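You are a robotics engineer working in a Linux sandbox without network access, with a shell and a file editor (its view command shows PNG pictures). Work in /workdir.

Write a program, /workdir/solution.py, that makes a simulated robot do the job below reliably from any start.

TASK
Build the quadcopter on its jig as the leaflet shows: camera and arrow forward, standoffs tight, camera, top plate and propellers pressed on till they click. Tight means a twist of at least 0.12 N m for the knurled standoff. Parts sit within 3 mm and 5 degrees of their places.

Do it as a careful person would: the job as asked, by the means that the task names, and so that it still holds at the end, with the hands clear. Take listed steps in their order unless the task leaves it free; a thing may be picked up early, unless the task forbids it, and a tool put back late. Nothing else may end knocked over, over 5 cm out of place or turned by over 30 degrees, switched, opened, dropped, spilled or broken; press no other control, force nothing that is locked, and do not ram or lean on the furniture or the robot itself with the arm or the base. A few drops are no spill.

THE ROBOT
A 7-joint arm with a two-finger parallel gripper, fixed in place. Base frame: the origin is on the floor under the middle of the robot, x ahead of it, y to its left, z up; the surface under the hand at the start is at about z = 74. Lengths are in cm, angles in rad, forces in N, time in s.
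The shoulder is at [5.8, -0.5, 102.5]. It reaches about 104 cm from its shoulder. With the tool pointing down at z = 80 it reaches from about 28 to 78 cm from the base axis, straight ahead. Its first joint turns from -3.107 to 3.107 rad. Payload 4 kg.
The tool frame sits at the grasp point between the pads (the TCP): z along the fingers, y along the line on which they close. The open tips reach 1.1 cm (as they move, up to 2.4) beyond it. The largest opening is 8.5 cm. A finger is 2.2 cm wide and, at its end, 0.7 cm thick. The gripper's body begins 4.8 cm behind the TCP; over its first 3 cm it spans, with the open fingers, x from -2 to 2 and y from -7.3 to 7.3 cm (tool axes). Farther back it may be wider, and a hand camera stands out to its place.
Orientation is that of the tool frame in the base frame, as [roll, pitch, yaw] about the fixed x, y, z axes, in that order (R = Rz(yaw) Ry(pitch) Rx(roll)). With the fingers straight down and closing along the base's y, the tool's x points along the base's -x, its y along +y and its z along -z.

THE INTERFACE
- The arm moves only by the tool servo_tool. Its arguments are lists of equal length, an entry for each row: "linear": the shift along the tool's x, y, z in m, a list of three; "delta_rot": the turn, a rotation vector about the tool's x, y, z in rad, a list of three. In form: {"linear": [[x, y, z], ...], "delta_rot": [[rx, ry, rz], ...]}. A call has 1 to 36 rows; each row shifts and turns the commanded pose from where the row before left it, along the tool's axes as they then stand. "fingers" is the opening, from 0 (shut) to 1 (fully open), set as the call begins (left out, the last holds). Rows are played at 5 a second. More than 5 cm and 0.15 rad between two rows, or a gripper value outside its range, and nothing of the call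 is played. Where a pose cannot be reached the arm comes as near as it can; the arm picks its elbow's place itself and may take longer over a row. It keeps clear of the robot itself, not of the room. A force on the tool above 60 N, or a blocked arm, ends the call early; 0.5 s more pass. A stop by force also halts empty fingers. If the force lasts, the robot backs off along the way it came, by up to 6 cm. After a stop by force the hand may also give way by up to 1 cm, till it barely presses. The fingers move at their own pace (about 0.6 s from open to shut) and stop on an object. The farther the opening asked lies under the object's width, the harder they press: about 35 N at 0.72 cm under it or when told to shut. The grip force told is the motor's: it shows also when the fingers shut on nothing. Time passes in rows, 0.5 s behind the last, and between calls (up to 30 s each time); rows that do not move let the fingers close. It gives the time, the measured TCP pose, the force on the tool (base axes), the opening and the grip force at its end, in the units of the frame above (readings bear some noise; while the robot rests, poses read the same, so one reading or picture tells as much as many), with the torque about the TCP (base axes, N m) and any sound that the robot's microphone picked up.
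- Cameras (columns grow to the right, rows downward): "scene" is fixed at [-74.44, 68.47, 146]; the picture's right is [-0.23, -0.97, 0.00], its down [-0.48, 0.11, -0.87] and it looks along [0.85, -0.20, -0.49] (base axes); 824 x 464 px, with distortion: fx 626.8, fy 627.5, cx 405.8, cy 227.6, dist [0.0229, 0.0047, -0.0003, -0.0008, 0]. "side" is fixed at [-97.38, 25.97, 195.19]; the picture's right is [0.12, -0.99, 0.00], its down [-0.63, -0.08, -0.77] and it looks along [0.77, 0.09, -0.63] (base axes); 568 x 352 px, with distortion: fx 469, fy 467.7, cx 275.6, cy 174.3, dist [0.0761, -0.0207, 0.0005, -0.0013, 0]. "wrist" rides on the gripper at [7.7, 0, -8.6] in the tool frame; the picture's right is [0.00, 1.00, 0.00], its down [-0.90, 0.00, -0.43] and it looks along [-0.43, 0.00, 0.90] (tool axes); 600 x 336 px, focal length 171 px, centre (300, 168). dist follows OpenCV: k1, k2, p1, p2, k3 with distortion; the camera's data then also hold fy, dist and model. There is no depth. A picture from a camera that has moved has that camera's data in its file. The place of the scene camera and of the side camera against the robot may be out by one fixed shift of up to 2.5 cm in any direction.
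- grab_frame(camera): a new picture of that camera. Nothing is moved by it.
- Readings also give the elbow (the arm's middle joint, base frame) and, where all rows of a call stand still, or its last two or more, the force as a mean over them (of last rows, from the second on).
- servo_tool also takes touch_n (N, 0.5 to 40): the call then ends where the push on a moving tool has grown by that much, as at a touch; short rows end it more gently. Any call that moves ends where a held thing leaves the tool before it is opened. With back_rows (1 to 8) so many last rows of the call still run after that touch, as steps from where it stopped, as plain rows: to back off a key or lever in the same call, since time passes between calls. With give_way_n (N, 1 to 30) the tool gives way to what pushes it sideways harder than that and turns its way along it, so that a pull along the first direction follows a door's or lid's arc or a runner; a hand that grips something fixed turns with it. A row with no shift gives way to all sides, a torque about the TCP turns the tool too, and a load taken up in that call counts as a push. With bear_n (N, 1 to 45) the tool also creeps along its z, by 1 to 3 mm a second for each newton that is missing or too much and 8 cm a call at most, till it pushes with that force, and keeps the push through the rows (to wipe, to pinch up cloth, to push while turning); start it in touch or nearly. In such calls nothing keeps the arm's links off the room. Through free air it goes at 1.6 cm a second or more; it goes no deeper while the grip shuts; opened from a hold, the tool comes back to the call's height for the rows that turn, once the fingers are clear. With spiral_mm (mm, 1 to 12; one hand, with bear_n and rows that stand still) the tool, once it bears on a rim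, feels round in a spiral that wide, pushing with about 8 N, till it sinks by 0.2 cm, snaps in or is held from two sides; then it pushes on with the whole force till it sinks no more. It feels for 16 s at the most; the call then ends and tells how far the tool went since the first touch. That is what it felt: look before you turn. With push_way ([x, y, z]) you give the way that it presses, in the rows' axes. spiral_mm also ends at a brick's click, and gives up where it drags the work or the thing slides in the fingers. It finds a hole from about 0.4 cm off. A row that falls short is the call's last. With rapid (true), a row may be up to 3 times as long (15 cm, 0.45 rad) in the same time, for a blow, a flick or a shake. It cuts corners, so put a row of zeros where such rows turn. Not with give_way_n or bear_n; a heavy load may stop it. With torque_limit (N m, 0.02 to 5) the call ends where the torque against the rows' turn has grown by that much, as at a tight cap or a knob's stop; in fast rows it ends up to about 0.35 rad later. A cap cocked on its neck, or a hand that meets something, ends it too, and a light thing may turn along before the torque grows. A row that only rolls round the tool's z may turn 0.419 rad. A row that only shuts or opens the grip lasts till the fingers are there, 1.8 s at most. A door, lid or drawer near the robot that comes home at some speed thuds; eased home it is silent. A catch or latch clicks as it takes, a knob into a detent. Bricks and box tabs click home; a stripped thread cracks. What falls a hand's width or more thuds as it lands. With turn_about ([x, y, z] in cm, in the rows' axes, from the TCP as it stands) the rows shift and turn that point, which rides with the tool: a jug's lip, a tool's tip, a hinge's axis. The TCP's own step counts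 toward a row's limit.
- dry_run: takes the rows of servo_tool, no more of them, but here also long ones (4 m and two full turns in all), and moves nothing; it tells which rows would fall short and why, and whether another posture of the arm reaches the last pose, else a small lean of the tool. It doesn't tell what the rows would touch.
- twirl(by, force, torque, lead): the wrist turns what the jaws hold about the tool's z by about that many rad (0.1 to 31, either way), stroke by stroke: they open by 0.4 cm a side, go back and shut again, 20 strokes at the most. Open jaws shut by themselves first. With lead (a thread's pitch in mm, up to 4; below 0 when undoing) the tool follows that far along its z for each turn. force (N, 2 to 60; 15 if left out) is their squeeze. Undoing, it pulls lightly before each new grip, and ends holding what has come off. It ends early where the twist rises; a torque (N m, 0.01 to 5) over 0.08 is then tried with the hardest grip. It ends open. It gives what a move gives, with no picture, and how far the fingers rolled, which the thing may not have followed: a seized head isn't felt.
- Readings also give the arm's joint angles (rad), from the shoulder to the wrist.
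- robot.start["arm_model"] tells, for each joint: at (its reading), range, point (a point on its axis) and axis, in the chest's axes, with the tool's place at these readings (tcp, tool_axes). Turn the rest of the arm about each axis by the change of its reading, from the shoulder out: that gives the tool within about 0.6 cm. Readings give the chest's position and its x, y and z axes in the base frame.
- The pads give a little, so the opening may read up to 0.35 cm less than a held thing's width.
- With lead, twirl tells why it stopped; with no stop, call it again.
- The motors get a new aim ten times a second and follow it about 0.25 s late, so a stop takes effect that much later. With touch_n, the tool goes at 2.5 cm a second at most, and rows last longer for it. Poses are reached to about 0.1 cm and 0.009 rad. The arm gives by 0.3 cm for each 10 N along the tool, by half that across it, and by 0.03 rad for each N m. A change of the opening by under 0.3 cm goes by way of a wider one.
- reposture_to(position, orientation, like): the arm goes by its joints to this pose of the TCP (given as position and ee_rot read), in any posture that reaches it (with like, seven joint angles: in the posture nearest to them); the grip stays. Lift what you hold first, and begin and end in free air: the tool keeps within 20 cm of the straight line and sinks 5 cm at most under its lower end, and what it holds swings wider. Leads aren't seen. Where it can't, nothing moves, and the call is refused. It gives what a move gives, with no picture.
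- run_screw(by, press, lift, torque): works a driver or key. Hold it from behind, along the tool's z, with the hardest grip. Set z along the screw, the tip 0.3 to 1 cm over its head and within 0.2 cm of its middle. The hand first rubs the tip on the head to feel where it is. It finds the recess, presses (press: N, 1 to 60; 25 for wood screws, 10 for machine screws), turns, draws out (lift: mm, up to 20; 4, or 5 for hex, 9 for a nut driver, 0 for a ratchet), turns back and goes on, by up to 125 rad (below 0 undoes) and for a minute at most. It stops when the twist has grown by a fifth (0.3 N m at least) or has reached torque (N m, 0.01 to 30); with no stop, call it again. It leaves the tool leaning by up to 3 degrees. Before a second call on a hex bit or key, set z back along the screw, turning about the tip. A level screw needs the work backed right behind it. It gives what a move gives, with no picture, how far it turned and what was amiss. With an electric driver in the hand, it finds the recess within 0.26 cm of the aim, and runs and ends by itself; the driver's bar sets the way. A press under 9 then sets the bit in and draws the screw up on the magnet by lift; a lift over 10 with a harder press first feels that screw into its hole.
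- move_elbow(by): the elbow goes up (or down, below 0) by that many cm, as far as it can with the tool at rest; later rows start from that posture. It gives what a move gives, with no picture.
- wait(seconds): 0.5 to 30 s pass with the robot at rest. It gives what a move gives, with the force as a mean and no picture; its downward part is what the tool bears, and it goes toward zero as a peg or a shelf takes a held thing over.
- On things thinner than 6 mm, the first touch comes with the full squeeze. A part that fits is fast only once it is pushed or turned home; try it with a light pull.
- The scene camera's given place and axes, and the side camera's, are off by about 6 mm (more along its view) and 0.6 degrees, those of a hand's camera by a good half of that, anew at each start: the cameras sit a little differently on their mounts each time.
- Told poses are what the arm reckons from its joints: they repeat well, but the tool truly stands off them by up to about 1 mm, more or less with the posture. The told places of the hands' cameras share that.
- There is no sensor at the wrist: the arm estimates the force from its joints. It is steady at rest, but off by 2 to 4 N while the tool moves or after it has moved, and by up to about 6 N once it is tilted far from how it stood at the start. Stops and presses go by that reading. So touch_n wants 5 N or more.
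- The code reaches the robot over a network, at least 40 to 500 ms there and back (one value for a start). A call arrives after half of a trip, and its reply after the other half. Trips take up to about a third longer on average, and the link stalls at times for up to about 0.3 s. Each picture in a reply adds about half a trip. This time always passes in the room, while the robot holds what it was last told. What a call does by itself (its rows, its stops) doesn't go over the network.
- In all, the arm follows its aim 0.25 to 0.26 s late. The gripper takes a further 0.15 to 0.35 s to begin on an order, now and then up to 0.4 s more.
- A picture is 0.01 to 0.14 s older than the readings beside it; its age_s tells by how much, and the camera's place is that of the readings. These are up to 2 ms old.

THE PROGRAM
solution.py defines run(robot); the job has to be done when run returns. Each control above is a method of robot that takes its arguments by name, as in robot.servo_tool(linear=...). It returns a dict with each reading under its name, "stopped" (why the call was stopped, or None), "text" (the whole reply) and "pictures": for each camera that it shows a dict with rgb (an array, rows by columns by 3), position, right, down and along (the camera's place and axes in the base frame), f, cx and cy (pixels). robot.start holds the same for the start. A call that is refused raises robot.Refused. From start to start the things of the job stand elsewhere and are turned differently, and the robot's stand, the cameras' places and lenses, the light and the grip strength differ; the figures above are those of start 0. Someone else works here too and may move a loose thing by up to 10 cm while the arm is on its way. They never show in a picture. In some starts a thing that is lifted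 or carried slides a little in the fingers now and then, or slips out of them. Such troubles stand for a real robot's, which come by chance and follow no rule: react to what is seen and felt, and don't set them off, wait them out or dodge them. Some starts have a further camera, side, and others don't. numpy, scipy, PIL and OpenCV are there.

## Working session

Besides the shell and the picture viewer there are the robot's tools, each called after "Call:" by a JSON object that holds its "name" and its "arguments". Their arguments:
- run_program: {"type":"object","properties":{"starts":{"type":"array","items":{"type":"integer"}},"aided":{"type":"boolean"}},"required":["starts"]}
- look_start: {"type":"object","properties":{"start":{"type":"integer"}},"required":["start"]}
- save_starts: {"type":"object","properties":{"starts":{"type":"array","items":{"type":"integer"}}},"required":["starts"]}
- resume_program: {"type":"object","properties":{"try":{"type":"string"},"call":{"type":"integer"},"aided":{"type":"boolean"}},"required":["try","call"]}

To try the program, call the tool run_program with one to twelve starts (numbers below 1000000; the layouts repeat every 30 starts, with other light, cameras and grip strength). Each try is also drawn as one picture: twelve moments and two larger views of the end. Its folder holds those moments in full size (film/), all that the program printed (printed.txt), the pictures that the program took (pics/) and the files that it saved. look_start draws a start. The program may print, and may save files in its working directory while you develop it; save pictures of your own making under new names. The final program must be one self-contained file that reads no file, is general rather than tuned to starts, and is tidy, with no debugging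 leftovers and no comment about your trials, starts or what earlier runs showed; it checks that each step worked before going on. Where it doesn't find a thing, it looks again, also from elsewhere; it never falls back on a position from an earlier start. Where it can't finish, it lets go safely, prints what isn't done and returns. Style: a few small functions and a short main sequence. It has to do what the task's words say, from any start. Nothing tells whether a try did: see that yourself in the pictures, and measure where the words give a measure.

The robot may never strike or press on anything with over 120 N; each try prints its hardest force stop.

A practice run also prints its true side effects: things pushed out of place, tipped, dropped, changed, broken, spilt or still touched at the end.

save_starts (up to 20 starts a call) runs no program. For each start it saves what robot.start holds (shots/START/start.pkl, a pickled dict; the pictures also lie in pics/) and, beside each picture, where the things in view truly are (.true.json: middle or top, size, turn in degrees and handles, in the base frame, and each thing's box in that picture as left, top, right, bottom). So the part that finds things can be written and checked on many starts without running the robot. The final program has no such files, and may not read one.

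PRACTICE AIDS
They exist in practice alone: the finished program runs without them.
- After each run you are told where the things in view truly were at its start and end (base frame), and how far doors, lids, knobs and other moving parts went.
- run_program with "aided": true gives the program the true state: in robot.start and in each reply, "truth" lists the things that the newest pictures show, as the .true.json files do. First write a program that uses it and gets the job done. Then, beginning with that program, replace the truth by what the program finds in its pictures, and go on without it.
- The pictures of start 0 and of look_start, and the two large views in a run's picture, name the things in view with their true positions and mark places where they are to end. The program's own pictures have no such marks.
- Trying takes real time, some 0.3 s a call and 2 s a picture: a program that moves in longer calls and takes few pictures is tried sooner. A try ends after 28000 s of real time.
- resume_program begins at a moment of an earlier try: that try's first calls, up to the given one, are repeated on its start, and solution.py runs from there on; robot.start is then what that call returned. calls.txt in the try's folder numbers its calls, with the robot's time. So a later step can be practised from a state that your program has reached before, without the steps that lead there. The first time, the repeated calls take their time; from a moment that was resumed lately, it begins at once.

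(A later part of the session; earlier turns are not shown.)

```bash
cd /workdir/dev; cat s9_main.py s0_dev.py x_drop.py x_res.py mk.sh lib.py ev.py sm.py drops.py
```

```text
# ---------------------------------------------------------------- the job

def survey(hand, jig):
    """Pictures of the whole bench from two arcs."""
    ahead, views = bearing(jig @ DOWN), []
    for radius, z, roll, sweep in ((52, 21, 1.57, np.linspace(1.1, -1.1, 9)), (60, 25, 0, np.linspace(-1, 1, 6))):
        for azimuth in ahead + sweep:
            start = bearing(hand.aim)
            hand.go(*(over(radius, a, jig[2, 3] + z, roll) for a in np.linspace(start, azimuth, 2 + int(abs(azimuth - start) / 0.4))[1:]))
            views.append(hand.look((BENCH, jig)))
    return views


def search(worker, kind):
    """The handiest loose part of the kind. If none is known, the bench is searched from above and then from close by."""
    bench = worker.bench
    places = [thing.middle for thing in bench.lifted] + [None]
    places += list(place(bench.jig, [(x, y, 1) for y in (25, 50, 0, -25, -50) for x in (10, -12)]))
    for point in places:
        if any(thing.kind is kind and not bench.doubted(thing) for thing in bench.loose):
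            break
        worker.survey() if point is None else worker.look_round(point)
    return min((thing for thing in bench.loose if thing.kind is kind), default=None,
               key=lambda t: 200 * bench.doubted(t) + 50 * len(bench.lying_on(t)) + norm(t.middle - bench.jig[:3, 3]))


def advance(worker, thing, seat=None, urge=0):
    """One move toward fitting a part: move what hinders it, stand it where it can be taken straight, or fit it."""
    bench = worker.bench
    for _ in range(4):
        thing = worker.examine(thing)
        if thing is None or (thing.kind in PROPELLERS and tilt_of(thing.T) > 2 and worker.topple(thing)):
            return
        first = bench.first_to_move(thing)
        if first is thing or first is None:
            break
        note(' first', first.kind.name)  #dev
        thing, seat = first, None
    if first is None or not thing.views:
        raise Trouble("no way to take the part")
    plan = bench.plan(thing)
    if seat:
        direct = bench.plan(thing, seat.T @ thing.kind.turns)
        plan = direct if direct.cost < plan.cost + 1.5 + urge else plan
    note(' plan', 'aside' if plan.seat is None else 'direct', 'at %.1f %.1f %.1f' % tuple(plan.grip.pose[:3, 3]), 'w %.1f lean %.0f cost %.2f' % (plan.grip.width, np.degrees(plan.grip.lean), plan.cost))  #dev
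    if plan.seat is None:
        worker.grasp(thing, plan.grip)
        worker.lift()
        worker.put_aside()
    else:
        worker.install(thing, plan)


def fit_part(worker, seat):
    """Tells whether the part got onto its seat."""
    bench, count = worker.bench, len(worker.bench.built)
    note('==', seat.kind.name, 't %.0f cpu %.0f' % (worker.hand.time, _tm.process_time()))  #dev
    for tries in range(14):
        try:
            if seat.kind in (CAMERA, *PROPELLERS) and tries % 4 == 0:
                worker.find_seat(seat, [CLAMP] if seat.kind is CAMERA else ARMS)
            thing = search(worker, seat.kind)
            if thing is None:
                return False
            hindering = [other for other in bench.in_the_way(seat) if other is not thing]
            advance(worker, hindering[0]) if hindering else advance(worker, thing, seat, 0.5 * tries)
        except Trouble as trouble:
            note('!!', trouble, extra(worker.hand))  #dev
            worker.recover()
        if len(bench.built) > count:
            return True
    return False


def run(robot):
    cv2.setNumThreads(1)
    hand = Hand(robot)
    jig, views = locate_jig(hand)
    if jig is None:
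        return print("Nothing is built: the jig was not found.")
    views = views[1:] + survey(hand, jig)
    worker = Worker(hand, Bench(jig, find_leaflet(jig, views)))
    worker.bench.update(views)
    del views
    report(worker.bench)  #dev
    for number, seat in enumerate(worker.bench.airframe):
        if not fit_part(worker, seat):
            print("Not fitted:", ", ".join(kind.name for kind, _ in STEPS[number:]))
            break
    with suppress(Trouble):
        worker.travel(over(40, bearing(jig @ DOWN), jig[2, 3] + 25, 0), fingers=1)
    finish(worker)  #dev
import pickle as _pk, time as _tm  #dev
_N = [0, '']  #dev
_LOG = ['log.txt']  #dev
def note(*a): print(f'[{_N[0]}]', *a, file=open(_LOG[0], 'a'))  #dev
def fm(g): return '[' + ' '.join('%.1f' % x for x in np.r_[g[:3] * 10, np.degrees(g[3:])]) + ']'  #dev
def fp(T): return '(%.1f %.1f %.2f y%.0f t%.0f)' % (*T[:3, 3], np.degrees(np.arctan2(T[1, 0], T[0, 0])), np.degrees(tilt_of(T)))  #dev
def extra(h): return ' / '.join(l for l in h.text.split('\n') if not l.startswith(('time_s', 'position', 'ee_rot', 'contact_f', 'ft_t', 'gripper_w', 'grip_f', 'joint', 'elbow', 'chest', 'mean f'))).split('; the commanded')[0].replace('the force on the tool changed by as much as was asked', 'TOUCH')[:250]  #dev
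def keep(reply, h):  #dev
    _TRUTH[:] = reply.get('truth') or []; _N[0] += 1; p = dict(reply['pictures']['wrist']); p['rgb'] = cv2.imencode('.png', np.uint8(p['rgb']))[1]  #dev
    _pk.dump((p, h.tool, h.width, dict(vars(h.mount)), reply.get('truth'), state()), open(f'v{_N[0]:03d}.pkl', 'wb'))  #dev
_W = []  #dev
def state():  #dev
    if not _W: return None  #dev
    w = _W[0]; b = w.bench; f = lambda L: [(t.kind.name, t.T, t.trust) for t in L]  #dev
    return dict(jig=b.jig, leaflet=b.leaflet, loose=f(b.loose), built=f(b.built), load=f([w.load] if w.load else []), width=w.grip_width, time=w.hand.time)  #dev
def heard(h):  #dev
    for l in h.text.split('\n'):  #dev
        if l.startswith('heard'): note('  ~', l[:60], 't %.1f' % h.time)  #dev
VERBOSE = 0  #dev
_TRUTH = []  #dev
_NAMES = {'antenna top plate': 'top plate', 'blue motor arm': 'blue arm', 'red motor arm': 'red arm', 'blue speed controller board': 'speed controller', 'green flight controller board': 'flight controller', 'knurled standoff': 'standoff', 'orange nose camera': 'camera', 'studded bottom plate': 'bottom plate'}  #dev
def off_truth(t):  #dev
    c = [u for u in _TRUTH if _NAMES.get(u['name'], u['name']) == t.kind.name]  #dev
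    if not c: return ''  #dev
    w = place(t.T, t.shape.corners); m = (w.min(0) + w.max(0)) / 2 if 0 else t.middle  #dev
    u = min(c, key=lambda u: norm(np.array(u['centre']) - m)); d = (np.array(u['centre']) - m) * 10  #dev
    return '' if norm(d) > 50 else 'T(%.0f %.0f %.0f t%s)' % (*d, u.get('tilt', 0))  #dev
def report(b):  #dev
    note('leaflet', fp(inv(b.jig) @ b.leaflet), 'missing', [(k.name, n) for k, n in (b.wanted() - Counter(t.kind for t in b.loose)).items()], 'weak', [(t.kind.name, round(t.trust, 2)) for t in b.loose if t.trust < .3])  #dev
    _pk.dump((b.jig, b.leaflet, [(t.kind.name, t.T, t.trust) for t in b.loose]), open(f'bench{_N[0]:03d}.pkl', 'wb'))  #dev
def finish(w):  #dev
    w.look(); print('built', len(w.bench.built), 't %.0f cpu %.0f' % (w.hand.time, _tm.process_time()))  #dev
_DROP = [0.0, None]  #dev
def forced_drop(w, path):  #dev
    if not w.load or not _DROP[0]: return  #dev
    if _DROP[1] is None: _DROP[1] = np.random.default_rng(int(abs(w.hand.joints.sum()) * 1e5))  #dev
    if len(path) < 4 or _DROP[1].random() > _DROP[0]: return  #dev
    h = w.hand; k = int(_DROP[1].integers(1, len(path) - 1)); rest = path[k:k + 2]  #dev
    h.go(*path[:k], step=4.9); h.go(*rest, step=4.9, fingers=min(1, (w.grip_width + 1.2) / 8.5)); h.open(0, 2)  #dev
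    note('!! FORCED DROP', w.load.kind.name, fp(inv(w.bench.jig) @ h.tool @ w.load.T), 'w %.1f' % h.width)  #dev
    h.stopped = 'left the tool' if h.width < 0.5 * w.grip_width else None; w.check_load()  #dev
_DROP[0] = 0.3
def resumed(robot, path):
    p, tool, w, m, tr, st = _pk.load(open(path, 'rb'))
    KS = {k.name: k for k, _ in STEPS}
    th = lambda L: [Thing(KS[n], T, t) for n, T, t in L]
    hand = Hand.__new__(Hand); hand.robot, hand.clicks = robot, 0
    hand.read(robot.start); hand.aim = hand.tool
    hand.mount = Mount(np.eye(4)); vars(hand.mount).update(m)
    b = Bench(st['jig'], st['leaflet']); b.loose, b.built = th(st['loose']), th(st['built'])
    wk = Worker(hand, b); wk.load = (th(st['load']) or [None])[0]; wk.grip_width = st['width']
    _N[0] = int(path[-7:-4]) - 1
    return wk
def tr(name):
    return [(u['centre'], u['yaw'], u.get('tilt')) for u in _TRUTH if name in u['name']]
#!/bin/bash
# mk.sh [extra.py] : dev build ; mk.sh final : strip dev lines
cd /workdir/dev
if [ "$1" = final ]; then cat s[1-9]_*.py | grep -v '#dev$' > ../solution.py; else cat s1_*.py s0_dev.py s[2-9]_*.py $1 > ../solution.py; fi
python3 -c "import ast;ast.parse(open('../solution.py').read())" && wc -l ../solution.py
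import sys,glob,os,pickle,json,time; sys.path.insert(0,'/workdir/dev')
from u import sheet,gain,truth,P
for f in ['s1_shapes.py','s0_dev.py']+sorted(os.path.basename(f) for f in glob.glob('/workdir/dev/s[2-9]_*.py')): exec(compile(open('/workdir/dev/'+f).read(),f,'exec'))
_LOG[0]='/dev/stdout'
np.set_printoptions(precision=2,suppress=True,linewidth=200)
def rd(run,start=None): return sorted(glob.glob(f'/workdir/runs/{run}*'+(f'_start{start}' if start is not None else '')))[-1]
def raw(d,n):
    p,tool,w,m,tr,*st=pickle.load(open(f'{d}/v{n:03d}.pkl','rb')); p['state']=st[0] if st else None; p['rgb']=cv2.imdecode(p['rgb'],1); return p,tool,w,m,tr
def lv(d,n,mount=None,bench=None):
    p,tool,w,m,tr=raw(d,n)
    if mount is None:
        mount=Mount(inv(tool)@told_pose(p))
        if isinstance(m,dict): vars(mount).update(m)
        else: mount.error=m
    st=p['state']; v=View(p,tool,w,mount,bench or (st and (BENCH,st['jig']))); v.truth=tr; v.n=n; v.state=st; return v
def things(L): return [Thing(next(k for k in KINDS if k.name==n),T,t) for n,T,t in L]
def bench_of(st):
    b=Bench(st['jig'],st['leaflet']); b.loose=things(st['loose']); b.built=things(st['built']); return b
def pics(d,ns,cols=4,box=(150,40,450,280),fx=1.5,path='/tmp/a.png'):
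    L=[]
    for n in ns:
        im=np.ascontiguousarray(gain(raw(d,n)[0]['rgb'],1.35)[box[1]:box[3],box[0]:box[2]]); cv2.putText(im,str(n),(3,14),0,.5,(255,0,255),1); L.append(im)
    sheet(L,cols,path,fx)
NAMES={'antenna top plate':TOP,'blue motor arm':ARMS[0],'red motor arm':ARMS[1],'blue propeller':PROPELLERS[0],'red propeller':PROPELLERS[1],'blue speed controller board':CONTROLLER,'clamp plate':CLAMP,'green flight controller board':FLIGHT,'knurled standoff':STANDOFF,'orange nose camera':CAMERA,'studded bottom plate':BOTTOM}
KINDS=list(NAMES.values())
def draw(v,bs,fx=2,g=1.25,col=(0,255,0)):
    im=cv2.resize(gain(v.rgb,g),None,fx=fx,fy=fx,interpolation=cv2.INTER_CUBIC)
    for sh,T in bs:
        idx=outline(sh,T,v,[])[0]
        for p in v.pixels(place(T,sh.edge[idx])): im[int((p[1]+.5)*fx),int((p[0]+.5)*fx)]=col
    return im
def mosaic(V,J,things,c=.2,extra=()):
    x,y=np.meshgrid(np.arange(-32,28,c),np.arange(-62,62,c),indexing='ij'); G=place(J,np.dstack([x,y,0*x+.7]))
    acc=np.zeros(x.shape+(3,)); W=np.zeros(x.shape)
    for v in V:
        w=v.lookup(v.open,G)/(norm(G-v.eye)/(v.eye[2]-74))**24; acc+=v.colours(v.pixels(G))*w[...,None]; W+=w
    im=np.uint8(np.clip(acc/(W[...,None]+1e-30)*170,0,255)); px=lambda p:np.int32(((place(inv(J),p)[...,:2]+[32,62])/c)[...,::-1])
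    for sh,T in [(t.shape,t.T) for t in things]+list(extra):
        for cs,_ in sh.pieces: cv2.polylines(im,[cv2.convexHull(px(place(T,cs)))],True,(0,255,0),1)
    for t in things: cv2.putText(im,'%s%.0f'%(t.kind.name.split()[-1][:1]+t.kind.name[:2],t.trust*100),tuple(map(int,px(t.middle)+[8,-8])),0,.4,(255,0,255),1)
    return im
PAL=np.array([[255,0,0],[0,80,255],[0,200,0],[255,128,0],[0,0,0],[255,230,0]],float)
def classes(v):
    L=LIKE[:6][:,v.codes]; im=np.einsum('phw,pc->hwc',L,PAL)+(1-L.sum(0).clip(0,1))[...,None]*190; im[v.codes==0]=(255,180,255); return np.uint8(im.clip(0,255))
def zoom(v,c,r,im=None,size=230):
    p=v.pixels(np.array(c,float)); h=r*v.focal/((c-v.eye)@v.camera[:3,2]); k=size/2/h
    im=np.uint8(np.clip(v.rgb/v.white*170,0,255)) if im is None else im; f=im.shape[0]/v.rgb.shape[0]
    return cv2.warpAffine(im,np.array([[k/f,0,size/2-k*p[0]+(k/f-k)*.5],[0,k/f,size/2-k*p[1]+(k/f-k)*.5]]),(size,size),flags=cv2.INTER_LINEAR)
def overlay(v,bs,c,r,size=300,others=(),reach=2):
    """zoomed crop with model edges: green = found, magenta = not"""
    im=np.ascontiguousarray(zoom(v,c,r,size=size)); p=v.pixels(np.array(c,float)); k=size/2/(r*v.focal/((c-v.eye)@v.camera[:3,2]))
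    for sh,T in bs:
        e=Edges(sh,T,v,others,reach)
        if not len(e.points): continue
        h=ramp(e.quality,.05,.3)*ramp(abs(e.misfit(T)),1.3,.5)
        for q,hh in zip((v.pixels(place(T,e.points))-p)*k+size/2,h): cv2.circle(im,(int(q[0]),int(q[1])),1,(0,255,0) if hh>.5 else (255,0,255),-1)
    return im
def label(im,t): cv2.putText(im,str(t),(3,13),0,.42,(255,255,0),1); return im
from lib import *
import re
KN={k.name:k for k in KINDS}
def events(run,what):
    """(dir,start,n,kind,line)"""
    out=[]
    for f in sorted(glob.glob(f'/workdir/runs/{run}*/log.txt')):
        d=os.path.dirname(f); s=int(d.split('start')[1]); k=None
        for l in open(f):
            m=re.search(r' fit (.*?) \(',l)
            if m: k=KN[m.group(1)]
            m=re.match(r'\[(\d+)\] +'+what+' ',l)
            if m: out.append((d,s,int(m.group(1)),k,l.strip()))
    return out
def true_of(tr,kind,T):
    c=[u for u in tr or [] if NAMES.get(u['name']) is kind]; m=place(T,kind.shape.middle)
    u=min(c,key=lambda u:norm(np.array(u['centre'])-m),default=None)
    return u if u and norm(np.array(u['centre'])-m)<3.5 else None
def err(u,kind,T):
    """centre error cm, tilt error deg, yaw error deg"""
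    d=np.array(u['centre'])-place(T,kind.shape.middle); y=np.degrees(np.arctan2(T[1,0],T[0,0]))-u['yaw']; per=360/len(kind.turns)
    return d,np.degrees(tilt_of(T))-u.get('tilt',0),(y+per/2)%per-per/2
# summary of a run's logs
import sys,glob,re,os
for d in sorted(glob.glob(f'/workdir/runs/{sys.argv[1]}*'),key=lambda d:int(d.split('start')[1])):
    L=open(d+'/log.txt').read().split('\n'); cur=''; ev=[]
    for l in L:
        m=re.match(r'\[(\d+)\] +(.*)',l)
        if not m: continue
        n,t=m.groups()
        if t.startswith('=='): cur=t[3:].split(' t ')[0].replace('controller','c').replace('propeller','prop').replace(' plate','')
        elif t.startswith(('!!','not found','travel short','refused','~ heard: thud','straight')): ev.append((cur,n,re.sub(r'the (part |grip )?| stopped.*| out of reach.*|\(.*|\[.*| t \d.*','',t)[:30].strip()))
    o=''; last=None
    for c,n,t in ev: o+=(f' |{c}:' if c!=last else '')+f' {n}{t.replace("!! "," ")}'; last=c
    print(d.split('/')[-1],open(d+'/printed.txt').read().strip().replace('\n',' ')[-200:],'asides',sum(' aside (' in l for l in L),o[:int(os.environ.get('W',700))])
from ev import *
for f in sorted(glob.glob(f'/workdir/runs/{sys.argv[1]}*/log.txt'),key=lambda d:int(d.split('start')[1][:-8])):
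    d=os.path.dirname(f); L=open(f).read().split('\n'); print(d.split('/')[-1],open(d+'/printed.txt').read().strip().split('\n')[-1])
    for i,l in enumerate(L):
        m=re.match(r'\[(\d+)\] !! FORCED DROP (.*?) \((\S+) (\S+) (\S+)',l)
        if m:
            k=KN[m[2]]; nxt=[x for x in L[i+1:i+14] if ' fit '+k.name in x or 'not found' in x or '!!' in x and 'slipped' not in x][:1]
            print('  ',m[1],m[2][:14],m[3],m[4],m[5],'->',re.sub(r' fit .*? \(',' (',nxt[0])[:75] if nxt else '?')
```

```bash
cd /workdir/dev; ./mk.sh; export OMP_NUM_THREADS=1; python3 drops.py 021 | cut -c1-130
```

```text
1934 ../solution.py
021_start1 built 18 t 2760 cpu 150
   27 blue arm 12.3 -58.0 5.17 -> [35] !! FORCED DROP blue propeller (0.1 21.7 5.21 y-92 t0) w 0.0
   35 blue propeller 0.1 21.7 5.21 -> [43] !! FORCED DROP bottom plate (-6.4 24.9 6.52 y176 t11) w 0.0
   43 bottom plate -6.4 24.9 6.52 -> [49]  (-7.0 29.5 0.45 y-91 t0) sup 0.81 T(0 0 0 t0)
   58 blue arm -5.4 -4.8 8.61 -> [64]  (-2.4 -12.5 0.63 y33 t0) sup 0.82 T(0 -0 -0 t0)
   133 standoff -7.3 -45.5 5.26 -> [139]  (-4.3 -44.9 3.21 y67 t180) sup 0.94 T(-0 0 -0 t180)
   141 standoff 7.8 -41.5 8.25 -> [147]  (4.3 -50.6 0.85 y157 t91) sup 0.87 T(-0 0 -1 t90)
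   155 standoff 4.4 -39.4 6.29 -> [161]  (4.4 -41.3 0.03 y-112 t0) sup 0.89 T(-0 0 -0 t0)
   163 standoff 3.3 -6.6 8.72 -> [169]  (1.6 -6.8 1.30 y-129 t90) sup 0.82 T(-0 -0 0 t90)
   183 standoff 17.9 -51.0 5.51 -> [189]  (18.2 -51.9 0.79 y-166 t90) sup 0.80 T(0 -0 -1 t90)
   191 standoff 14.1 -49.8 5.81 -> [197]  (12.5 -37.4 0.79 y5 t90) sup 0.87 T(-0 0 -1 t90)
   199 standoff 4.5 -21.1 5.58 -> [205]  (-1.6 -28.6 1.20 y156 t90) sup 0.81 T(0 0 0 t90)
   226 camera 5.6 0.1 8.53 -> [232]  (6.0 0.8 4.78 y-13 t66) sup 0.82 T(1 0 -0 t67)
   264 top plate 4.0 14.1 7.26 -> [270]  (4.3 14.9 0.97 y1 t4) sup 0.64 T(-0 1 1 t5)
   315 red propeller 10.3 -33.0 6.22 -> [321]  (10.4 -37.2 0.02 y-175 t0) sup 0.85 T(1 1 -1 t0)
   323 red propeller 10.2 -21.5 6.51 -> [329]  (12.6 -26.3 0.44 y-120 t11) sup 0.92 T(-0 1 -1 t12)
   331 red propeller 11.4 -18.5 6.38 -> [337]  (11.3 -18.4 0.02 y-170 t0) sup 0.87 T(0 1 -1 t0)
   339 red propeller 10.0 -9.8 8.23 -> [348]  (6.9 -11.8 0.90 y-175 t90) sup 0.65 T(0 1 0 t90)
   356 red propeller 7.8 -29.3 6.27 -> [362]  (4.5 -38.0 0.38 y-172 t25) sup 0.85 T(1 1 -1 t24)
021_start3 built 3 t 960 cpu 113
   39 bottom plate 1.9 11.4 5.89 -> [45]  (2.3 13.5 0.39 y-1 t5) sup 0.83 T(0 -0 1 t5)
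   54 blue arm -4.3 -2.7 8.86 -> [60]  (-2.7 -4.1 4.66 y23 t15) sup 0.82 T(0 0 -0 t15)
   76 blue arm -1.1 -0.1 8.53 -> [82]  (-6.1 4.9 0.60 y-78 t0) sup 0.77 T(0 0 -0 t0)
   123 red arm 7.3 -17.4 9.33 -> [129]  (6.8 -17.0 0.63 y140 t0) sup 0.90 T(-0 -0 -0 t0)
   131 red arm 2.9 2.6 8.63 -> [137]  (2.8 0.3 4.89 y99 t20) sup 0.72 T(-0 1 -1 t20)
021_start5 built 15 t 2084 cpu 85
   123 speed controll 3.4 7.7 8.74 -> [129]  (1.0 9.7 0.60 y37 t0) sup 0.90 T(-0 -0 -0 t0)
   171 red propeller 1.7 -2.9 9.55 -> [177]  (2.9 -7.1 2.47 y-143 t25) sup 0.91 T(0 -0 -1 t25)
   179 red propeller -4.7 2.9 9.73 -> [185]  (-10.8 1.7 2.26 y-81 t180) sup 0.89 T(0 -0 1 t180)
   190 red propeller 12.4 37.6 6.11 -> [199]  (4.1 29.0 1.74 y-43 t180) sup 0.86 T(-0 -1 -0 t178)
021_start18 built 13 t 2408 cpu 143
   27 red propeller 14.3 32.6 5.53 -> ?
   52 red arm 4.1 -2.6 8.54 -> [58]  (3.8 -2.6 5.05 y164 t18) sup 0.79 T(-0 -0 -0 t18)
   101 standoff 0.1 -21.4 6.87 -> [107]  (-3.4 -25.7 3.66 y154 t180) sup 0.72 T(-0 0 -0 t180)
   115 standoff 5.9 -26.4 6.59 -> [121]  (7.5 -33.9 3.23 y125 t180) sup 0.82 T(-0 0 -1 t180)
   123 standoff 4.1 -44.5 8.40 -> [129]  (7.0 -43.2 0.82 y26 t90) sup 0.86 T(-1 -0 -2 t90)
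   137 standoff 8.6 -27.7 6.50 -> [143]  (6.0 -24.6 1.15 y97 t90) sup 0.91 T(-0 -1 -0 t90)
   164 standoff 14.5 -46.1 5.47 -> [170]  (7.8 -39.9 1.20 y13 t97) sup 0.90 T(-0 1 -1 t98)
   191 standoff 8.2 -22.6 7.31 -> [197]  (8.9 -25.6 0.50 y-175 t1) sup 0.77 T(0 1 -0 t0)
   286 top plate 0.6 3.1 8.72 -> [319]  (2.0 4.8 3.67 y-176 t38) sup 0.15 T(4 -2 4 t59)
021_start20 built 18 t 2647 cpu 129
   39 red propeller 9.1 -13.7 5.26 -> ?
   152 speed controll 1.7 3.6 8.59 -> [158]  (4.1 13.2 0.29 y-43 t0) sup 0.71 T(1 -0 0 t172)
   168 speed controll 1.0 11.2 7.99 -> [174]  (0.7 12.7 0.41 y-23 t0) sup 0.71 T(1 -1 -0 t171)
   193 top plate 4.2 -31.9 6.61 -> [199]  (3.6 -29.8 1.27 y65 t9) sup 0.76 T(1 -1 2 t9)
   211 blue propeller 9.9 9.7 8.13 -> [217]  (14.7 0.7 0.03 y95 t0) sup 0.83 T(0 -1 -1 t0)
   378 red propeller 9.3 17.6 8.29 -> [384]  (10.6 23.6 1.50 y-147 t130) sup 0.81 T(0 -1 -0 t135)
021_start21 built 9 t 1835 cpu 93
   63 blue arm 5.5 -12.9 7.63 -> [69]  (7.0 -16.3 2.54 y-133 t11) sup 0.76 T(0 -1 -0 t10)
   111 standoff -10.1 -29.8 5.27 -> [117]  (-13.2 -31.1 1.21 y139 t90) sup 0.86 T(0 -1 0 t90)
   125 standoff 1.2 -8.3 8.62 -> [131]  (1.4 -9.1 0.58 y156 t0) sup 0.95 T(-0 -0 0 t0)
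   140 standoff 16.1 36.3 5.81 -> [146]  (-7.7 -44.9 0.04 y-109 t0) sup 0.89 T(1 -0 0 t0)
   154 standoff 0.4 -9.6 8.66 -> [160]  (2.2 -20.4 0.80 y177 t90) sup 0.79 T(-0 -0 -1 t90)
021_start22 built 3 t 701 cpu 99
   27 blue arm -0.0 0.6 5.19 -> [33]  (2.6 -4.2 1.36 y49 t4) sup 0.78 T(-0 0 -0 t5)
   41 red arm 2.4 46.9 5.18 -> ?
   63 red arm 10.8 23.9 6.67 -> [69]  (13.2 27.8 2.11 y-173 t8) sup 0.74 T(0 -0 -1 t7)
   78 blue arm -4.9 -19.0 8.05 -> [84]  (-5.8 -20.4 2.44 y-105 t149) sup 0.76 T(-0 0 -0 t148)
021_start23 built 3 t 647 cpu 125
   65 red arm 3.4 -15.8 9.45 -> [71]  (2.7 -20.5 2.31 y74 t7) sup 0.73 T(-0 0 -0 t6)
   83 blue arm -0.0 0.1 8.59 -> [89]  (-0.9 -2.8 1.60 y-102 t90) sup 0.12 T(-5 -12 -7 t144)
021_start25 built 9 t 1892 cpu 203
   52 blue arm 6.6 -15.2 8.55 -> [58]  (9.7 -16.9 0.26 y164 t10) sup 0.78 T(-1 -0 -0 t11)
   108 standoff -16.3 -31.8 5.19 -> [114]  (-13.2 -33.9 3.19 y-19 t180) sup 0.89 T(-1 0 0 t180)
   122 standoff 10.9 -19.8 6.64 -> [128]  (20.0 -21.3 1.09 y-81 t89) sup 0.88 T(0 0 1 t90)
   143 standoff -3.8 -42.3 5.23 -> [149]  (-9.4 -45.0 0.01 y32 t0) sup 0.87 T(0 -0 0 t0)
   164 standoff 14.7 46.8 7.56 -> [170]  (10.6 44.1 0.82 y35 t90) sup 0.85 T(0 -0 -1 t90)
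   172 standoff 17.0 38.9 5.37 -> [178]  (16.7 39.4 0.05 y27 t0) sup 0.95 T(1 1 0 t0)
   180 standoff 4.4 0.7 8.61 -> [186]  (5.6 2.3 1.25 y64 t92) sup 0.84 T(1 -1 2 t90)
   188 standoff 9.3 31.5 6.12 -> [194]  (14.1 21.4 1.26 y-130 t98) sup 0.87 T(1 -0 -3 t90)
   202 standoff 2.0 9.6 8.53 -> [208]  (2.0 10.1 0.61 y-144 t0) sup 0.93 T(1 1 0 t0)
021_start27 built 18 t 1926 cpu 79
   52 blue arm -3.1 -29.9 7.64 -> [58]  (-3.3 -35.5 1.48 y71 t0) sup 0.76 T(-0 0 0 t0)
   115 standoff 9.1 -27.0 6.62 -> [121]  (10.3 -29.3 0.56 y41 t0) sup 0.76 T(-0 0 -1 t0)
   163 flight control 0.3 7.3 8.69 -> [169]  (0.8 15.0 -0.00 y8 t0) sup 0.63 T(-0 -0 -0 t180)
021_start28 built 9 t 2044 cpu 224
   70 blue arm 4.5 -28.6 6.45 -> [76]  (2.9 -28.7 2.65 y-72 t97) sup 0.80 T(1 -0 0 t96)
   78 blue arm 5.6 -58.0 6.02 -> [84]  (3.8 -58.3 -0.01 y31 t0) sup 0.85 T(0 -0 -0 t0)
   93 red arm 11.5 -21.2 6.58 -> [99]  (19.3 -25.0 0.56 y-129 t2) sup 0.73 T(1 -1 0 t2)
   117 clamp plate 0.6 2.6 8.80 -> [123]  (0.9 10.5 0.60 y-2 t0) sup 0.75 T(0 -0 -0 t0)
   132 standoff 3.2 3.2 8.70 -> [138]  (3.3 1.9 0.50 y90 t7) sup 0.35 T(-4 -2 30 t0)
   165 standoff -17.9 -38.7 5.29 -> [171]  (-18.4 -28.9 0.79 y28 t90) sup 0.90 T(0 -1 -1 t90)
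   199 standoff 14.1 -57.2 5.85 -> [205]  (20.3 -44.6 0.79 y-18 t90) sup 0.93 T(-0 0 -1 t90)
   207 standoff 5.1 -45.5 5.39 -> [213]  (-6.3 -54.8 0.79 y141 t90) sup 0.91 T(1 0 -1 t90)
   221 standoff 3.2 -3.2 8.76 -> [227]  (0.6 -4.6 1.29 y-79 t90) sup 0.90 T(1 0 0 t90)
   247 standoff 2.4 -16.3 6.08 -> [253]  (9.0 -11.6 1.79 y-143 t109) sup 0.74 T(1 -1 0 t90)
021_start29 built 2 t 706 cpu 142
   53 red propeller 7.4 -25.9 5.89 -> ?
   98 red arm 2.0 -8.8 8.65 -> [104]  (6.3 -5.8 4.26 y158 t166) sup 0.78 T(-1 0 1 t166)
```

```bash
cd /workdir; for r in 011 014 017 021; do for d in runs/${r}_start*; do if [ -f $d/log.txt ]; then grep -n -B3 -A0 'slipped out' $d/log.txt | grep -v FORCED | grep 'left the tool' | grep -v 'FORCED' | sed "s|^|$(basename $d) |" | cut -c1-200; fi; done; done | head -60
```

```text
014_start2 50:[53] !! the part slipped out stopped in row 14: the held thing left the tool
014_start2 472-[282]  bear 20 {'spiral_mm': 3} [ 1. -0.  0.] the tool went since the first touch: [-0.55, -0.86, -1.25] / stopped in row 3: the held thing left the tool
014_start2 473:[282] !! the part slipped out the tool went since the first touch: [-0.55, -0.86, -1.25] / stopped in row 3: the held thing left the tool
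014_start2 488:[317] !! the part slipped out stopped in row 2: the held thing left the tool
014_start24 114:[86] !! the part slipped out stopped in row 28: the held thing left the tool
014_start24 261:[171] !! the part slipped out stopped in row 5: the held thing left the tool
014_start8 43:[42] !! the part slipped out heard: thud / stopped in row 10: the held thing left the tool
014_start9 74:[69] !! the part slipped out stopped in row 12: the held thing left the tool
017_start10 228:[171] !! the part slipped out stopped in row 11: the held thing left the tool
017_start10 237:[179] !! the part slipped out stopped in row 15: the held thing left the tool
017_start2 215:[167] !! the part slipped out stopped in row 10: the held thing left the tool
017_start8 73:[74] !! the part slipped out stopped in row 12: the held thing left the tool
021_start25 310:[239] !! the part slipped out stopped in row 4: the held thing left the tool
```

```bash
cd /workdir/dev; export OMP_NUM_THREADS=1; W=900 python3 sm.py 021 | sed 's/FORCED DROP/FD/g; s/slipped out//g' | cut -c1-900
```

```text
021_start1 built 18 t 2760 cpu 150 asides 6  |bottom: 27 FD blue arm 27  27straight 35 FD blue propeller 35  43 FD bottom plate 43  |blue arm: 58 FD blue arm 58  |red arm: 73 is not seen in fingers |standoff: 133 FD standoff 133  141 FD standoff 141  141straight 150refused 150refused 150refused 150straight 155 FD standoff 155  163 FD standoff 163  163straight 169 no way to take 183 FD standoff 183  183straight 191 FD standoff 191  199 FD standoff 199  199straight 208refused 208refused 208refused 208straight |camera: 226 FD camera 226  235refused 235straight |top: 264 FD top plate 264  |red prop: 315 FD red propeller 315  323 FD red propeller 323 s
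021_start3 red arm, clamp plate, standoff, standoff, standoff, standoff, camera, speed controller, flight controller, top plate, blue propeller, red propeller, blue propeller, red propeller built 3 t 960 cpu 113 asides 3  |bottom: 28straight 39 FD bottom plate 39  |blue arm: 54 FD blue arm 54  76 FD blue arm 76  85 sticks on its way down 92 sticks on its way down 99 sticks on its way down 106 sticks on its way down 115 sticks on its way down 123 FD red arm 123  131 FD red arm 131  144 sticks on its way down 155 is not on its seat 166 is not on its seat 173 has wrong width 182 sticks on its way down
021_start5 Not fitted: red propeller, blue propeller, red propeller built 15 t 2084 cpu 85 asides 2  |red arm: 60  |speed c: 123 FD speed controlle 123  |red prop: 171 FD red propeller 171  179 FD red propeller 179  190 FD red propeller 190  228 does not go on
021_start18 Not fitted: top plate, blue propeller, red propeller, blue propeller, red propeller built 13 t 2408 cpu 143 asides 8  |bottom: 27 FD red propeller 27  |red arm: 52 FD red arm 52  |standoff: 101 FD standoff 101  110refused 110refused 110refused 110straight 115 FD standoff 115  123 FD standoff 123  132straight 137 FD standoff 137  164 FD standoff 164  173straight 179straight 191 FD standoff 191  |camera: 214 is not on its seat 241 no way to take 247not found camera |top: 286 FD top plate 286  319not found top plate
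021_start20 built 18 t 2647 cpu 129 asides 8  |bottom: 39 FD red propeller 39  |clamp: 90 has moved |speed c: 152 FD speed controlle 152  163 does not go on 168 FD speed controlle 168  |top: 193 FD top plate 193  |blue prop: 211 FD blue propeller 211  |red prop: 233 no way to take |blue prop: 253 has moved 260 has moved 296straight |red prop: 309 no way to take 315 no way to take 321 no way to take 327 no way to take 336 no way to take 342 no way to take 349 has wrong width 349straight 370straight 378 FD red propeller 378  396straight
021_start21 Not fitted: standoff, camera, speed controller, flight controller, top plate, blue propeller, red propeller, blue propeller, red propeller built 9 t 1835 cpu 93 asides 7  |bottom: 28straight |blue arm: 63~ heard: thud 63 FD blue arm 63  |standoff: 111 FD standoff 111  125 FD standoff 125  140~ heard: thud 140~ heard: thud, thud, thud, thu 140 FD standoff 140  heard: thud, th 140straight 154 FD standoff 154  209 no way to take 215 no way to take 221 no way to take 227 no way to take 233 no way to take 239 no way to take 245 no way to take 245straight 251 no way to take 257 no way to take 263 no way to take 269 no way to take 275 no way to take 281 no way to take 287 no way to take
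021_start22  red arm, clamp plate, standoff, standoff, standoff, standoff, camera, speed controller, flight controller, top plate, blue propeller, red propeller, blue propeller, red propeller built 3 t 701 cpu 99 asides 1  |bottom: 27 FD blue arm 27  41 FD red arm 41  |red arm: 63 FD red arm 63  |blue arm: 78 FD blue arm 78  84 no way to take 90 no way to take 96 no way to take 102 no way to take 108 no way to take 114 no way to take 120 no way to take 126 no way to take 132 no way to take 138 no way to take 144 no way to take 150 no way to take 156 no way to take
021_start23 red arm, clamp plate, standoff, standoff, standoff, standoff, camera, speed controller, flight controller, top plate, blue propeller, red propeller, blue propeller, red propeller built 3 t 647 cpu 125 asides 4  |red arm: 65~ heard: thud 65 FD red arm 65  |blue arm: 83 FD blue arm 83  89not found blue arm 95 no way to take 101 no way to take 107 no way to take 113 no way to take 119 no way to take 125 no way to take 131 no way to take 137 no way to take 143 no way to take 149 no way to take 155 no way to take 161 no way to take
021_start25 Not fitted: standoff, camera, speed controller, flight controller, top plate, blue propeller, red propeller, blue propeller, red propeller built 9 t 1892 cpu 203 asides 7  |blue arm: 52 FD blue arm 52  |standoff: 108 FD standoff 108  117straight 122 FD standoff 122  122straight 131refused 131refused 131refused 131straight 143 FD standoff 143  152straight 164 FD standoff 164  164straight 172 FD standoff 172  180 FD standoff 180  188~ heard: thud 188 FD standoff 188  197straight 202 FD standoff 202  202straight 211 sticks on its way down 218 fingers met something 225 fingers met something 232 has moved 239  246 fingers met something 252 no way to take 259 lies otherwise
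021_start27 built 18 t 1926 cpu 79 asides 5  |blue arm: 52 FD blue arm 52  |red arm: 82straight |standoff: 115 FD standoff 115  131straight |flight c: 163 FD flight controll 163  |red prop: 223straight
021_start28 Not fitted: standoff, camera, speed controller, flight controller, top plate, blue propeller, red propeller, blue propeller, red propeller built 9 t 2044 cpu 224 asides 7  |bottom: 38 has wrong width |blue arm: 70 FD blue arm 70  78 FD blue arm 78  78straight |red arm: 93 FD red arm 93  |clamp: 117 FD clamp plate 117  |standoff: 132 FD standoff 132  138 no way to take 144 no way to take 165 FD standoff 165  199 FD standoff 199  207 FD standoff 207  221 FD standoff 221  227 no way to take 233 no way to take 239 no way to take 247 FD standoff 247  253 no way to take 259 no way to take 265 no way to take 271 no way to take 277 no way to take 283 no way to take
021_start29 red arm, clamp plate, standoff, standoff, standoff, standoff, camera, speed controller, flight controller, top plate, blue propeller, red propeller, blue propeller, red propeller built 2 t 706 cpu 142 asides 2  |bottom: 32 has moved 45 has moved 53 FD red propeller 53  |blue arm: 67 fingers met something 67straight 74 has moved 83 sticks on its way down |red arm: 98 FD red arm 98  104 no way to take 110 no way to take 116 no way to take 122 no way to take 128 no way to take 134 no way to take 140 no way to take 146 no way to take 152 no way to take 158 no way to take 164 no way to take 170 no way to take 176 no way to take
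```

```bash
cd /workdir/runs; awk -F'[][]' '$2>=186' 021_start5/log.txt | cut -c1-170 | head -90
```

```text
[188]  fit red propeller (-13.7 1.5 0.89 y-96 t90) sup 0.74 T(-0 -1 -0 t90)
[188]  plan aside at 0.0 -2.3 0.9 w 1.8 lean 90 cost 4.46
[189]  hover col 0.58 sup 0.55 n 207
[189]  fit red propeller (-13.7 1.5 0.89 y-96 t90) sup 0.70 T(-0 -1 -0 t90)
[189]  shut 1.73 of 1.75 [-0. -2. -0.]
[190]  held [-0.4 -0.1 0.1 -1.2 0.9 0.1] sup 0.64 w 1.69 T(1 -1 -0 t90)
[190] !! FORCED DROP red propeller (12.4 37.6 6.11 y120 t90) w 0.0
[190] !! the part slipped out 
[193] look round [12. 37.  1.] [('red pr', 0.7)]
[196]  seat [0.2 -0.7 -0.3 0.0 0.0 -0.1] sup 0.86
[199]  fit red propeller (4.1 29.0 1.74 y-43 t180) sup 0.86 T(-0 -1 -0 t178)
[199]  topple (4.1 29.0 1.74 y-43 t180)
[202]  fit red propeller (2.9 27.8 1.74 y-38 t180) sup 0.86 T(-0 0 -0 t180)
[202]  topple (2.9 27.8 1.74 y-38 t180)
[205]  fit red propeller (1.9 26.4 1.74 y-38 t180) sup 0.87 
[205]  topple (1.9 26.4 1.74 y-38 t180)
[208]  fit red propeller (0.8 25.0 1.74 y-37 t180) sup 0.85 T(-0 -1 -0 t180)
[208]  topple (0.8 25.0 1.74 y-37 t180)
[211]  seat [0.1 0.4 -0.1 0.0 -0.0 0.2] sup 0.88
[214]  fit red propeller (-0.2 23.7 1.74 y-36 t180) sup 0.86 T(0 -0 -0 t180)
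[214]  topple (-0.2 23.7 1.74 y-36 t180)
[217]  fit red propeller (-1.2 22.3 1.74 y-36 t180) sup 0.86 
[217]  topple (-1.2 22.3 1.74 y-36 t180)
[220]  fit red propeller (-2.3 20.9 1.74 y-64 t180) sup 0.87 T(-0 -0 -0 t180)
[220]  topple (-2.3 20.9 1.74 y-64 t180)
[223]  fit red propeller (-3.6 20.2 0.52 y91 t0) sup 0.90 T(0 0 -5 t180)
[223]  plan direct at -0.0 0.0 2.5 w 1.8 lean 0 cost 0.36
[224]  hover col 0.70 sup 0.78 n 185
[224]  fit red propeller (-3.6 20.2 0.54 y91 t0) sup 0.86 T(0 0 -5 t180)
[224]  shut 1.76 of 1.80 [-1.  0. -1.]
[225]  held [-0.1 0.6 -0.2 -0.9 0.2 -2.7] sup 0.67 w 1.76 T(-0 -1 -6 t179)
[226]  held [-0.2 0.5 -0.4 -0.4 -1.3 -0.6] sup 0.61 w 1.76 T(0 1 -6 t179)
[226]  down [0.5 -0.1 13.1 0.2 0.1 0.1] [-1. -2.  1.] stopped in row 4: TOUCH
[226]  bear 20 {'spiral_mm': 3} [-2. -1.  1.] the tool went since the first touch: [-0.83, 0.56, -0.59] / stopped in row 3: it sank and bears again, or is held from two s
[226]  after [-7.5 5.3 7.1 -0.4 -0.7 -0.0]
[226]  bear 20 {'spiral_mm': 3} [-4. -4.  6.] the tool went since the first touch: [-0.1, 0.28, -0.02]
[226]  after [-8.2 8.1 6.8 -0.4 -1.0 1.1]
[227]  held [0.0 0.2 -0.2 -0.2 -1.1 1.7] sup 0.62 w 1.76 T(-0 0 -6 t179)
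[227]  down [0.4 0.5 13.2 0.1 0.1 -0.4] [-1. -2. -0.] stopped in row 5: TOUCH
[227]  bear 20 {'spiral_mm': 3} [-1. -1.  2.] the tool went since the first touch: [-0.31, 0.69, -0.54] / stopped in row 3: it sank and bears again, or is held from two s
[227]  after [-1.6 7.3 7.7 -0.2 -0.5 -0.4]
[227]  bear 20 {'spiral_mm': 3} [2. 2. 7.] the tool went since the first touch: [0.26, -0.07, -0.01]
[227]  after [1.8 6.6 7.6 0.4 -1.2 1.2]
[228]  held [-0.1 -0.1 -0.2 -0.2 -0.3 0.4] sup 0.63 w 1.76 T(0 -0 -7 t179)
[228]  down [-0.0 -0.8 13.5 -0.0 -0.1 0.1] [-2.  0.  2.] stopped in row 5: TOUCH
[228]  bear 20 {'spiral_mm': 3} [-2. -2.  2.] the tool went since the first touch: [-0.3, 0.78, -0.53] / stopped in row 3: it sank and bears again, or is held from two si
[228]  after [-2.5 7.2 8.0 0.2 -0.5 -0.0]
[228]  bear 20 {'spiral_mm': 3} [2. 1. 6.] the tool went since the first touch: [0.48, 0.05, 0.0]
[228]  after [3.2 7.5 8.1 0.2 -1.2 1.8]
[228] !! the part does not go on 
[228]  aside (1.0 23.0 0.02 y81 t0) [0.6 0.5 5.9 0.2 0.2 -0.4] [-0. -3.  1.]
[231]  seat [-0.4 -3.0 0.1 -0.0 -0.0 -1.3] sup 0.87
[234]  fit red propeller (0.9 23.0 1.74 y81 t180) sup 0.89 
[234]  topple (0.9 23.0 1.74 y81 t180)
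[237]  fit red propeller (2.6 22.7 1.74 y-99 t180) sup 0.87 T(-0 -1 -0 t180)
[237]  topple (2.6 22.7 1.74 y-99 t180)
```

```bash
cd /workdir/runs; awk -F'[][]' '$2>=168 && $2<=260' 017_start10/log.txt | grep -v -E 'hover|held|look round' | cut -c1-150 | head -70
```

```text
[169]  fit red propeller (14.5 -30.4 0.91 y-90 t90) sup 0.64 
[169]  plan aside at -0.0 -1.8 2.3 w 1.8 lean 80 cost 2.13
[170]  joints [ 0.98  0.73 -0.72  2.02  1.05  0.68  1.49]
[170]  fit red propeller (14.5 -30.4 0.97 y-90 t93) sup 0.71 
[170]  shut 1.79 of 1.80 [-1.  1.  0.]
[171]  joints [ 1.01  0.67 -0.72  2.02  1.03  0.73  1.5 ]
[171]  straight [ 1.08  0.4  -0.17  1.58  0.07  1.17 -0.06]
[177]  fit red propeller (15.9 -48.0 0.03 y-123 t0) sup 0.91 T(-1 -1 -1 t0)
[177]  plan direct at 0.0 0.0 2.5 w 1.8 lean 0 cost 0.00
[178]  fit red propeller (15.9 -48.0 0.03 y-123 t0) sup 0.92 T(-0 -1 -1 t0)
[178]  shut 1.79 of 1.80 [-0.  1.  2.]
[185]  fit red propeller (3.1 -17.7 1.75 y-7 t180) sup 0.84 T(0 1 0 t180)
[185]  plan aside at 0.0 0.0 -1.9 w 1.8 lean 180 cost 6.20
[186]  fit red propeller (3.1 -17.7 1.75 y-7 t180) sup 0.82 T(0 1 0 t180)
[186]  shut 1.79 of 1.80 [-1. -0. -0.]
[188]  aside (12.4 -50.5 1.40 y48 t119) [0.1 0.1 3.0 -0.1 -0.0 0.0] [-2. -1.  2.]
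[191]  fit red propeller (13.5 -51.5 1.76 y-130 t180) sup 0.89 T(-1 -0 0 t180)
[191]  plan aside at 0.0 -0.0 -1.9 w 1.8 lean 180 cost 6.20
[192]  fit red propeller (13.5 -51.5 1.76 y-130 t180) sup 0.89 T(-1 -0 0 t180)
[192]  shut 1.79 of 1.80 [-0.  1.  2.]
[194]  aside (11.5 -51.5 1.40 y-134 t119) [0.3 0.3 3.1 0.0 -0.1 0.0] [ 2. -0.  5.]
[197]  seat [-0.4 -0.4 0.1 -0.0 0.0 -0.0] sup 0.81
[200]  fit red propeller (10.5 -50.4 1.75 y-134 t180) sup 0.85 T(-1 -0 0 t180)
[200]  plan aside at 0.0 -0.0 -1.9 w 1.8 lean 180 cost 6.20
[201]  fit red propeller (10.4 -50.4 1.75 y-134 t180) sup 0.86 T(-1 -0 0 t180)
[201]  shut 1.79 of 1.80 [-0.  1.  1.]
[203]  aside (11.6 -51.4 1.40 y-122 t119) [-0.3 0.6 3.2 0.4 -0.4 0.0] [-1.  0.  5.]
[206]  fit red propeller (10.4 -50.6 1.75 y-122 t180) sup 0.86 T(-0 -0 0 t180)
[206]  plan aside at 0.0 -0.0 -1.9 w 1.8 lean 180 cost 6.20
[207]  fit red propeller (10.4 -50.6 1.75 y-122 t180) sup 0.86 T(-0 -0 0 t180)
[207]  shut 1.79 of 1.80 [-0.  1. -1.]
[209]  aside (13.6 -51.4 1.40 y-123 t119) [-0.4 0.4 2.8 -0.1 -0.2 0.2] [ 1. -0.  2.]
[212]  fit red propeller (13.4 -51.5 1.55 y56 t133) sup 0.83 T(-1 -0 -0 t135)
[212]  plan aside at 0.1 0.0 -2.0 w 1.8 lean 170 cost 7.50
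[213]  fit red propeller (13.4 -51.5 1.56 y56 t133) sup 0.85 T(-1 -0 -0 t135)
[213]  shut 1.79 of 1.80 [0. 1. 0.]
[215]  aside (12.6 -50.5 1.36 y54 t116) [-0.1 0.7 3.3 0.1 -0.2 0.1] [ 1. -1.  3.]
[218]  fit red propeller (12.4 -50.3 1.55 y54 t133) sup 0.84 T(-1 -0 -0 t135)
[218]  plan aside at 0.1 0.0 -2.0 w 1.8 lean 170 cost 7.49
[219]  fit red propeller (12.4 -50.3 1.55 y54 t133) sup 0.85 T(-1 -1 -0 t135)
[219]  shut 1.79 of 1.80 [-0. -0. -1.]
[221]  aside (11.4 -51.6 1.38 y39 t118) [-0.2 0.5 2.8 0.6 -0.1 0.0] [1. 1. 2.]
[224]  seat [-0.0 0.2 -0.1 0.0 0.0 0.1] sup 0.81
[227]  fit red propeller (11.3 -51.5 1.55 y38 t132) sup 0.80 T(-1 1 -0 t135)
[227]  plan aside at 0.1 0.0 -2.0 w 1.8 lean 170 cost 7.50
[228]  fit red propeller (11.3 -51.5 1.55 y38 t133) sup 0.83 T(-1 1 -0 t135)
[228]  shut 1.79 of 1.80 [ 1. -0.  2.]
[230]  joints [ 0.63  1.43 -1.12  1.42  0.08  0.66  0.04]
[230]  aside (10.6 -52.3 1.39 y28 t118) [0.0 -0.0 2.4 -0.1 0.3 0.2] [-3. -5.  5.]
[230]  straight [ 0.7   0.4  -0.18  1.57  0.07  1.18 -0.06]
[233]  fit red propeller (10.7 -52.5 1.52 y26 t131) sup 0.84 T(0 -0 -0 t135)
[233]  plan aside at 0.1 0.0 -2.0 w 1.8 lean 170 cost 7.53
[234]  joints [ 0.76  1.18 -0.78  1.46 -0.24  0.64  0.2 ]
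[234]  fit red propeller (10.6 -52.5 1.53 y26 t131) sup 0.83 T(0 -0 -0 t135)
[234]  shut 1.79 of 1.80 [-2. -2.  4.]
[235]  joints [ 0.83  1.12 -0.77  1.44 -0.26  0.64  0.13]
[236]  aside (12.5 -51.6 1.37 y41 t117) [-0.5 0.4 1.9 0.1 0.1 0.3] [0. 1. 4.]
[239]  fit red propeller (12.2 -51.4 1.55 y42 t132) sup 0.82 T(-0 0 -0 t135)
[239]  plan aside at 0.1 0.0 -2.0 w 1.8 lean 170 cost 7.50
[240]  fit red propeller (12.2 -51.4 1.55 y42 t133) sup 0.84 T(-0 1 -0 t135)
[240]  shut 1.79 of 1.80 [-1.  1. -1.]
[242]  aside (13.3 -50.7 1.38 y63 t118) [0.3 0.3 2.6 -0.4 0.2 0.0] [-1. -2.  4.]
[245]  fit red propeller (13.4 -50.8 1.52 y-118 t131) sup 0.87 T(-0 -0 -0 t135)
[245]  plan aside at -0.1 -0.0 -2.0 w 1.8 lean 170 cost 7.53
[246]  fit red propeller (13.4 -50.8 1.52 y-118 t131) sup 0.86 T(-0 -0 -0 t135)
[246]  shut 0.00 of 1.80 [-1. -1.  0.]
[246] !! the grip has the wrong width 
[252]  seat [0.3 -0.0 -0.5 0.0 0.0 0.0] sup 0.82
[255]  fit red propeller (16.8 -52.9 0.91 y55 t89) sup 0.67 T(-1 -0 -0 t90)
[255]  plan aside at -0.0 -1.8 2.3 w 1.8 lean 80 cost 1.79
```

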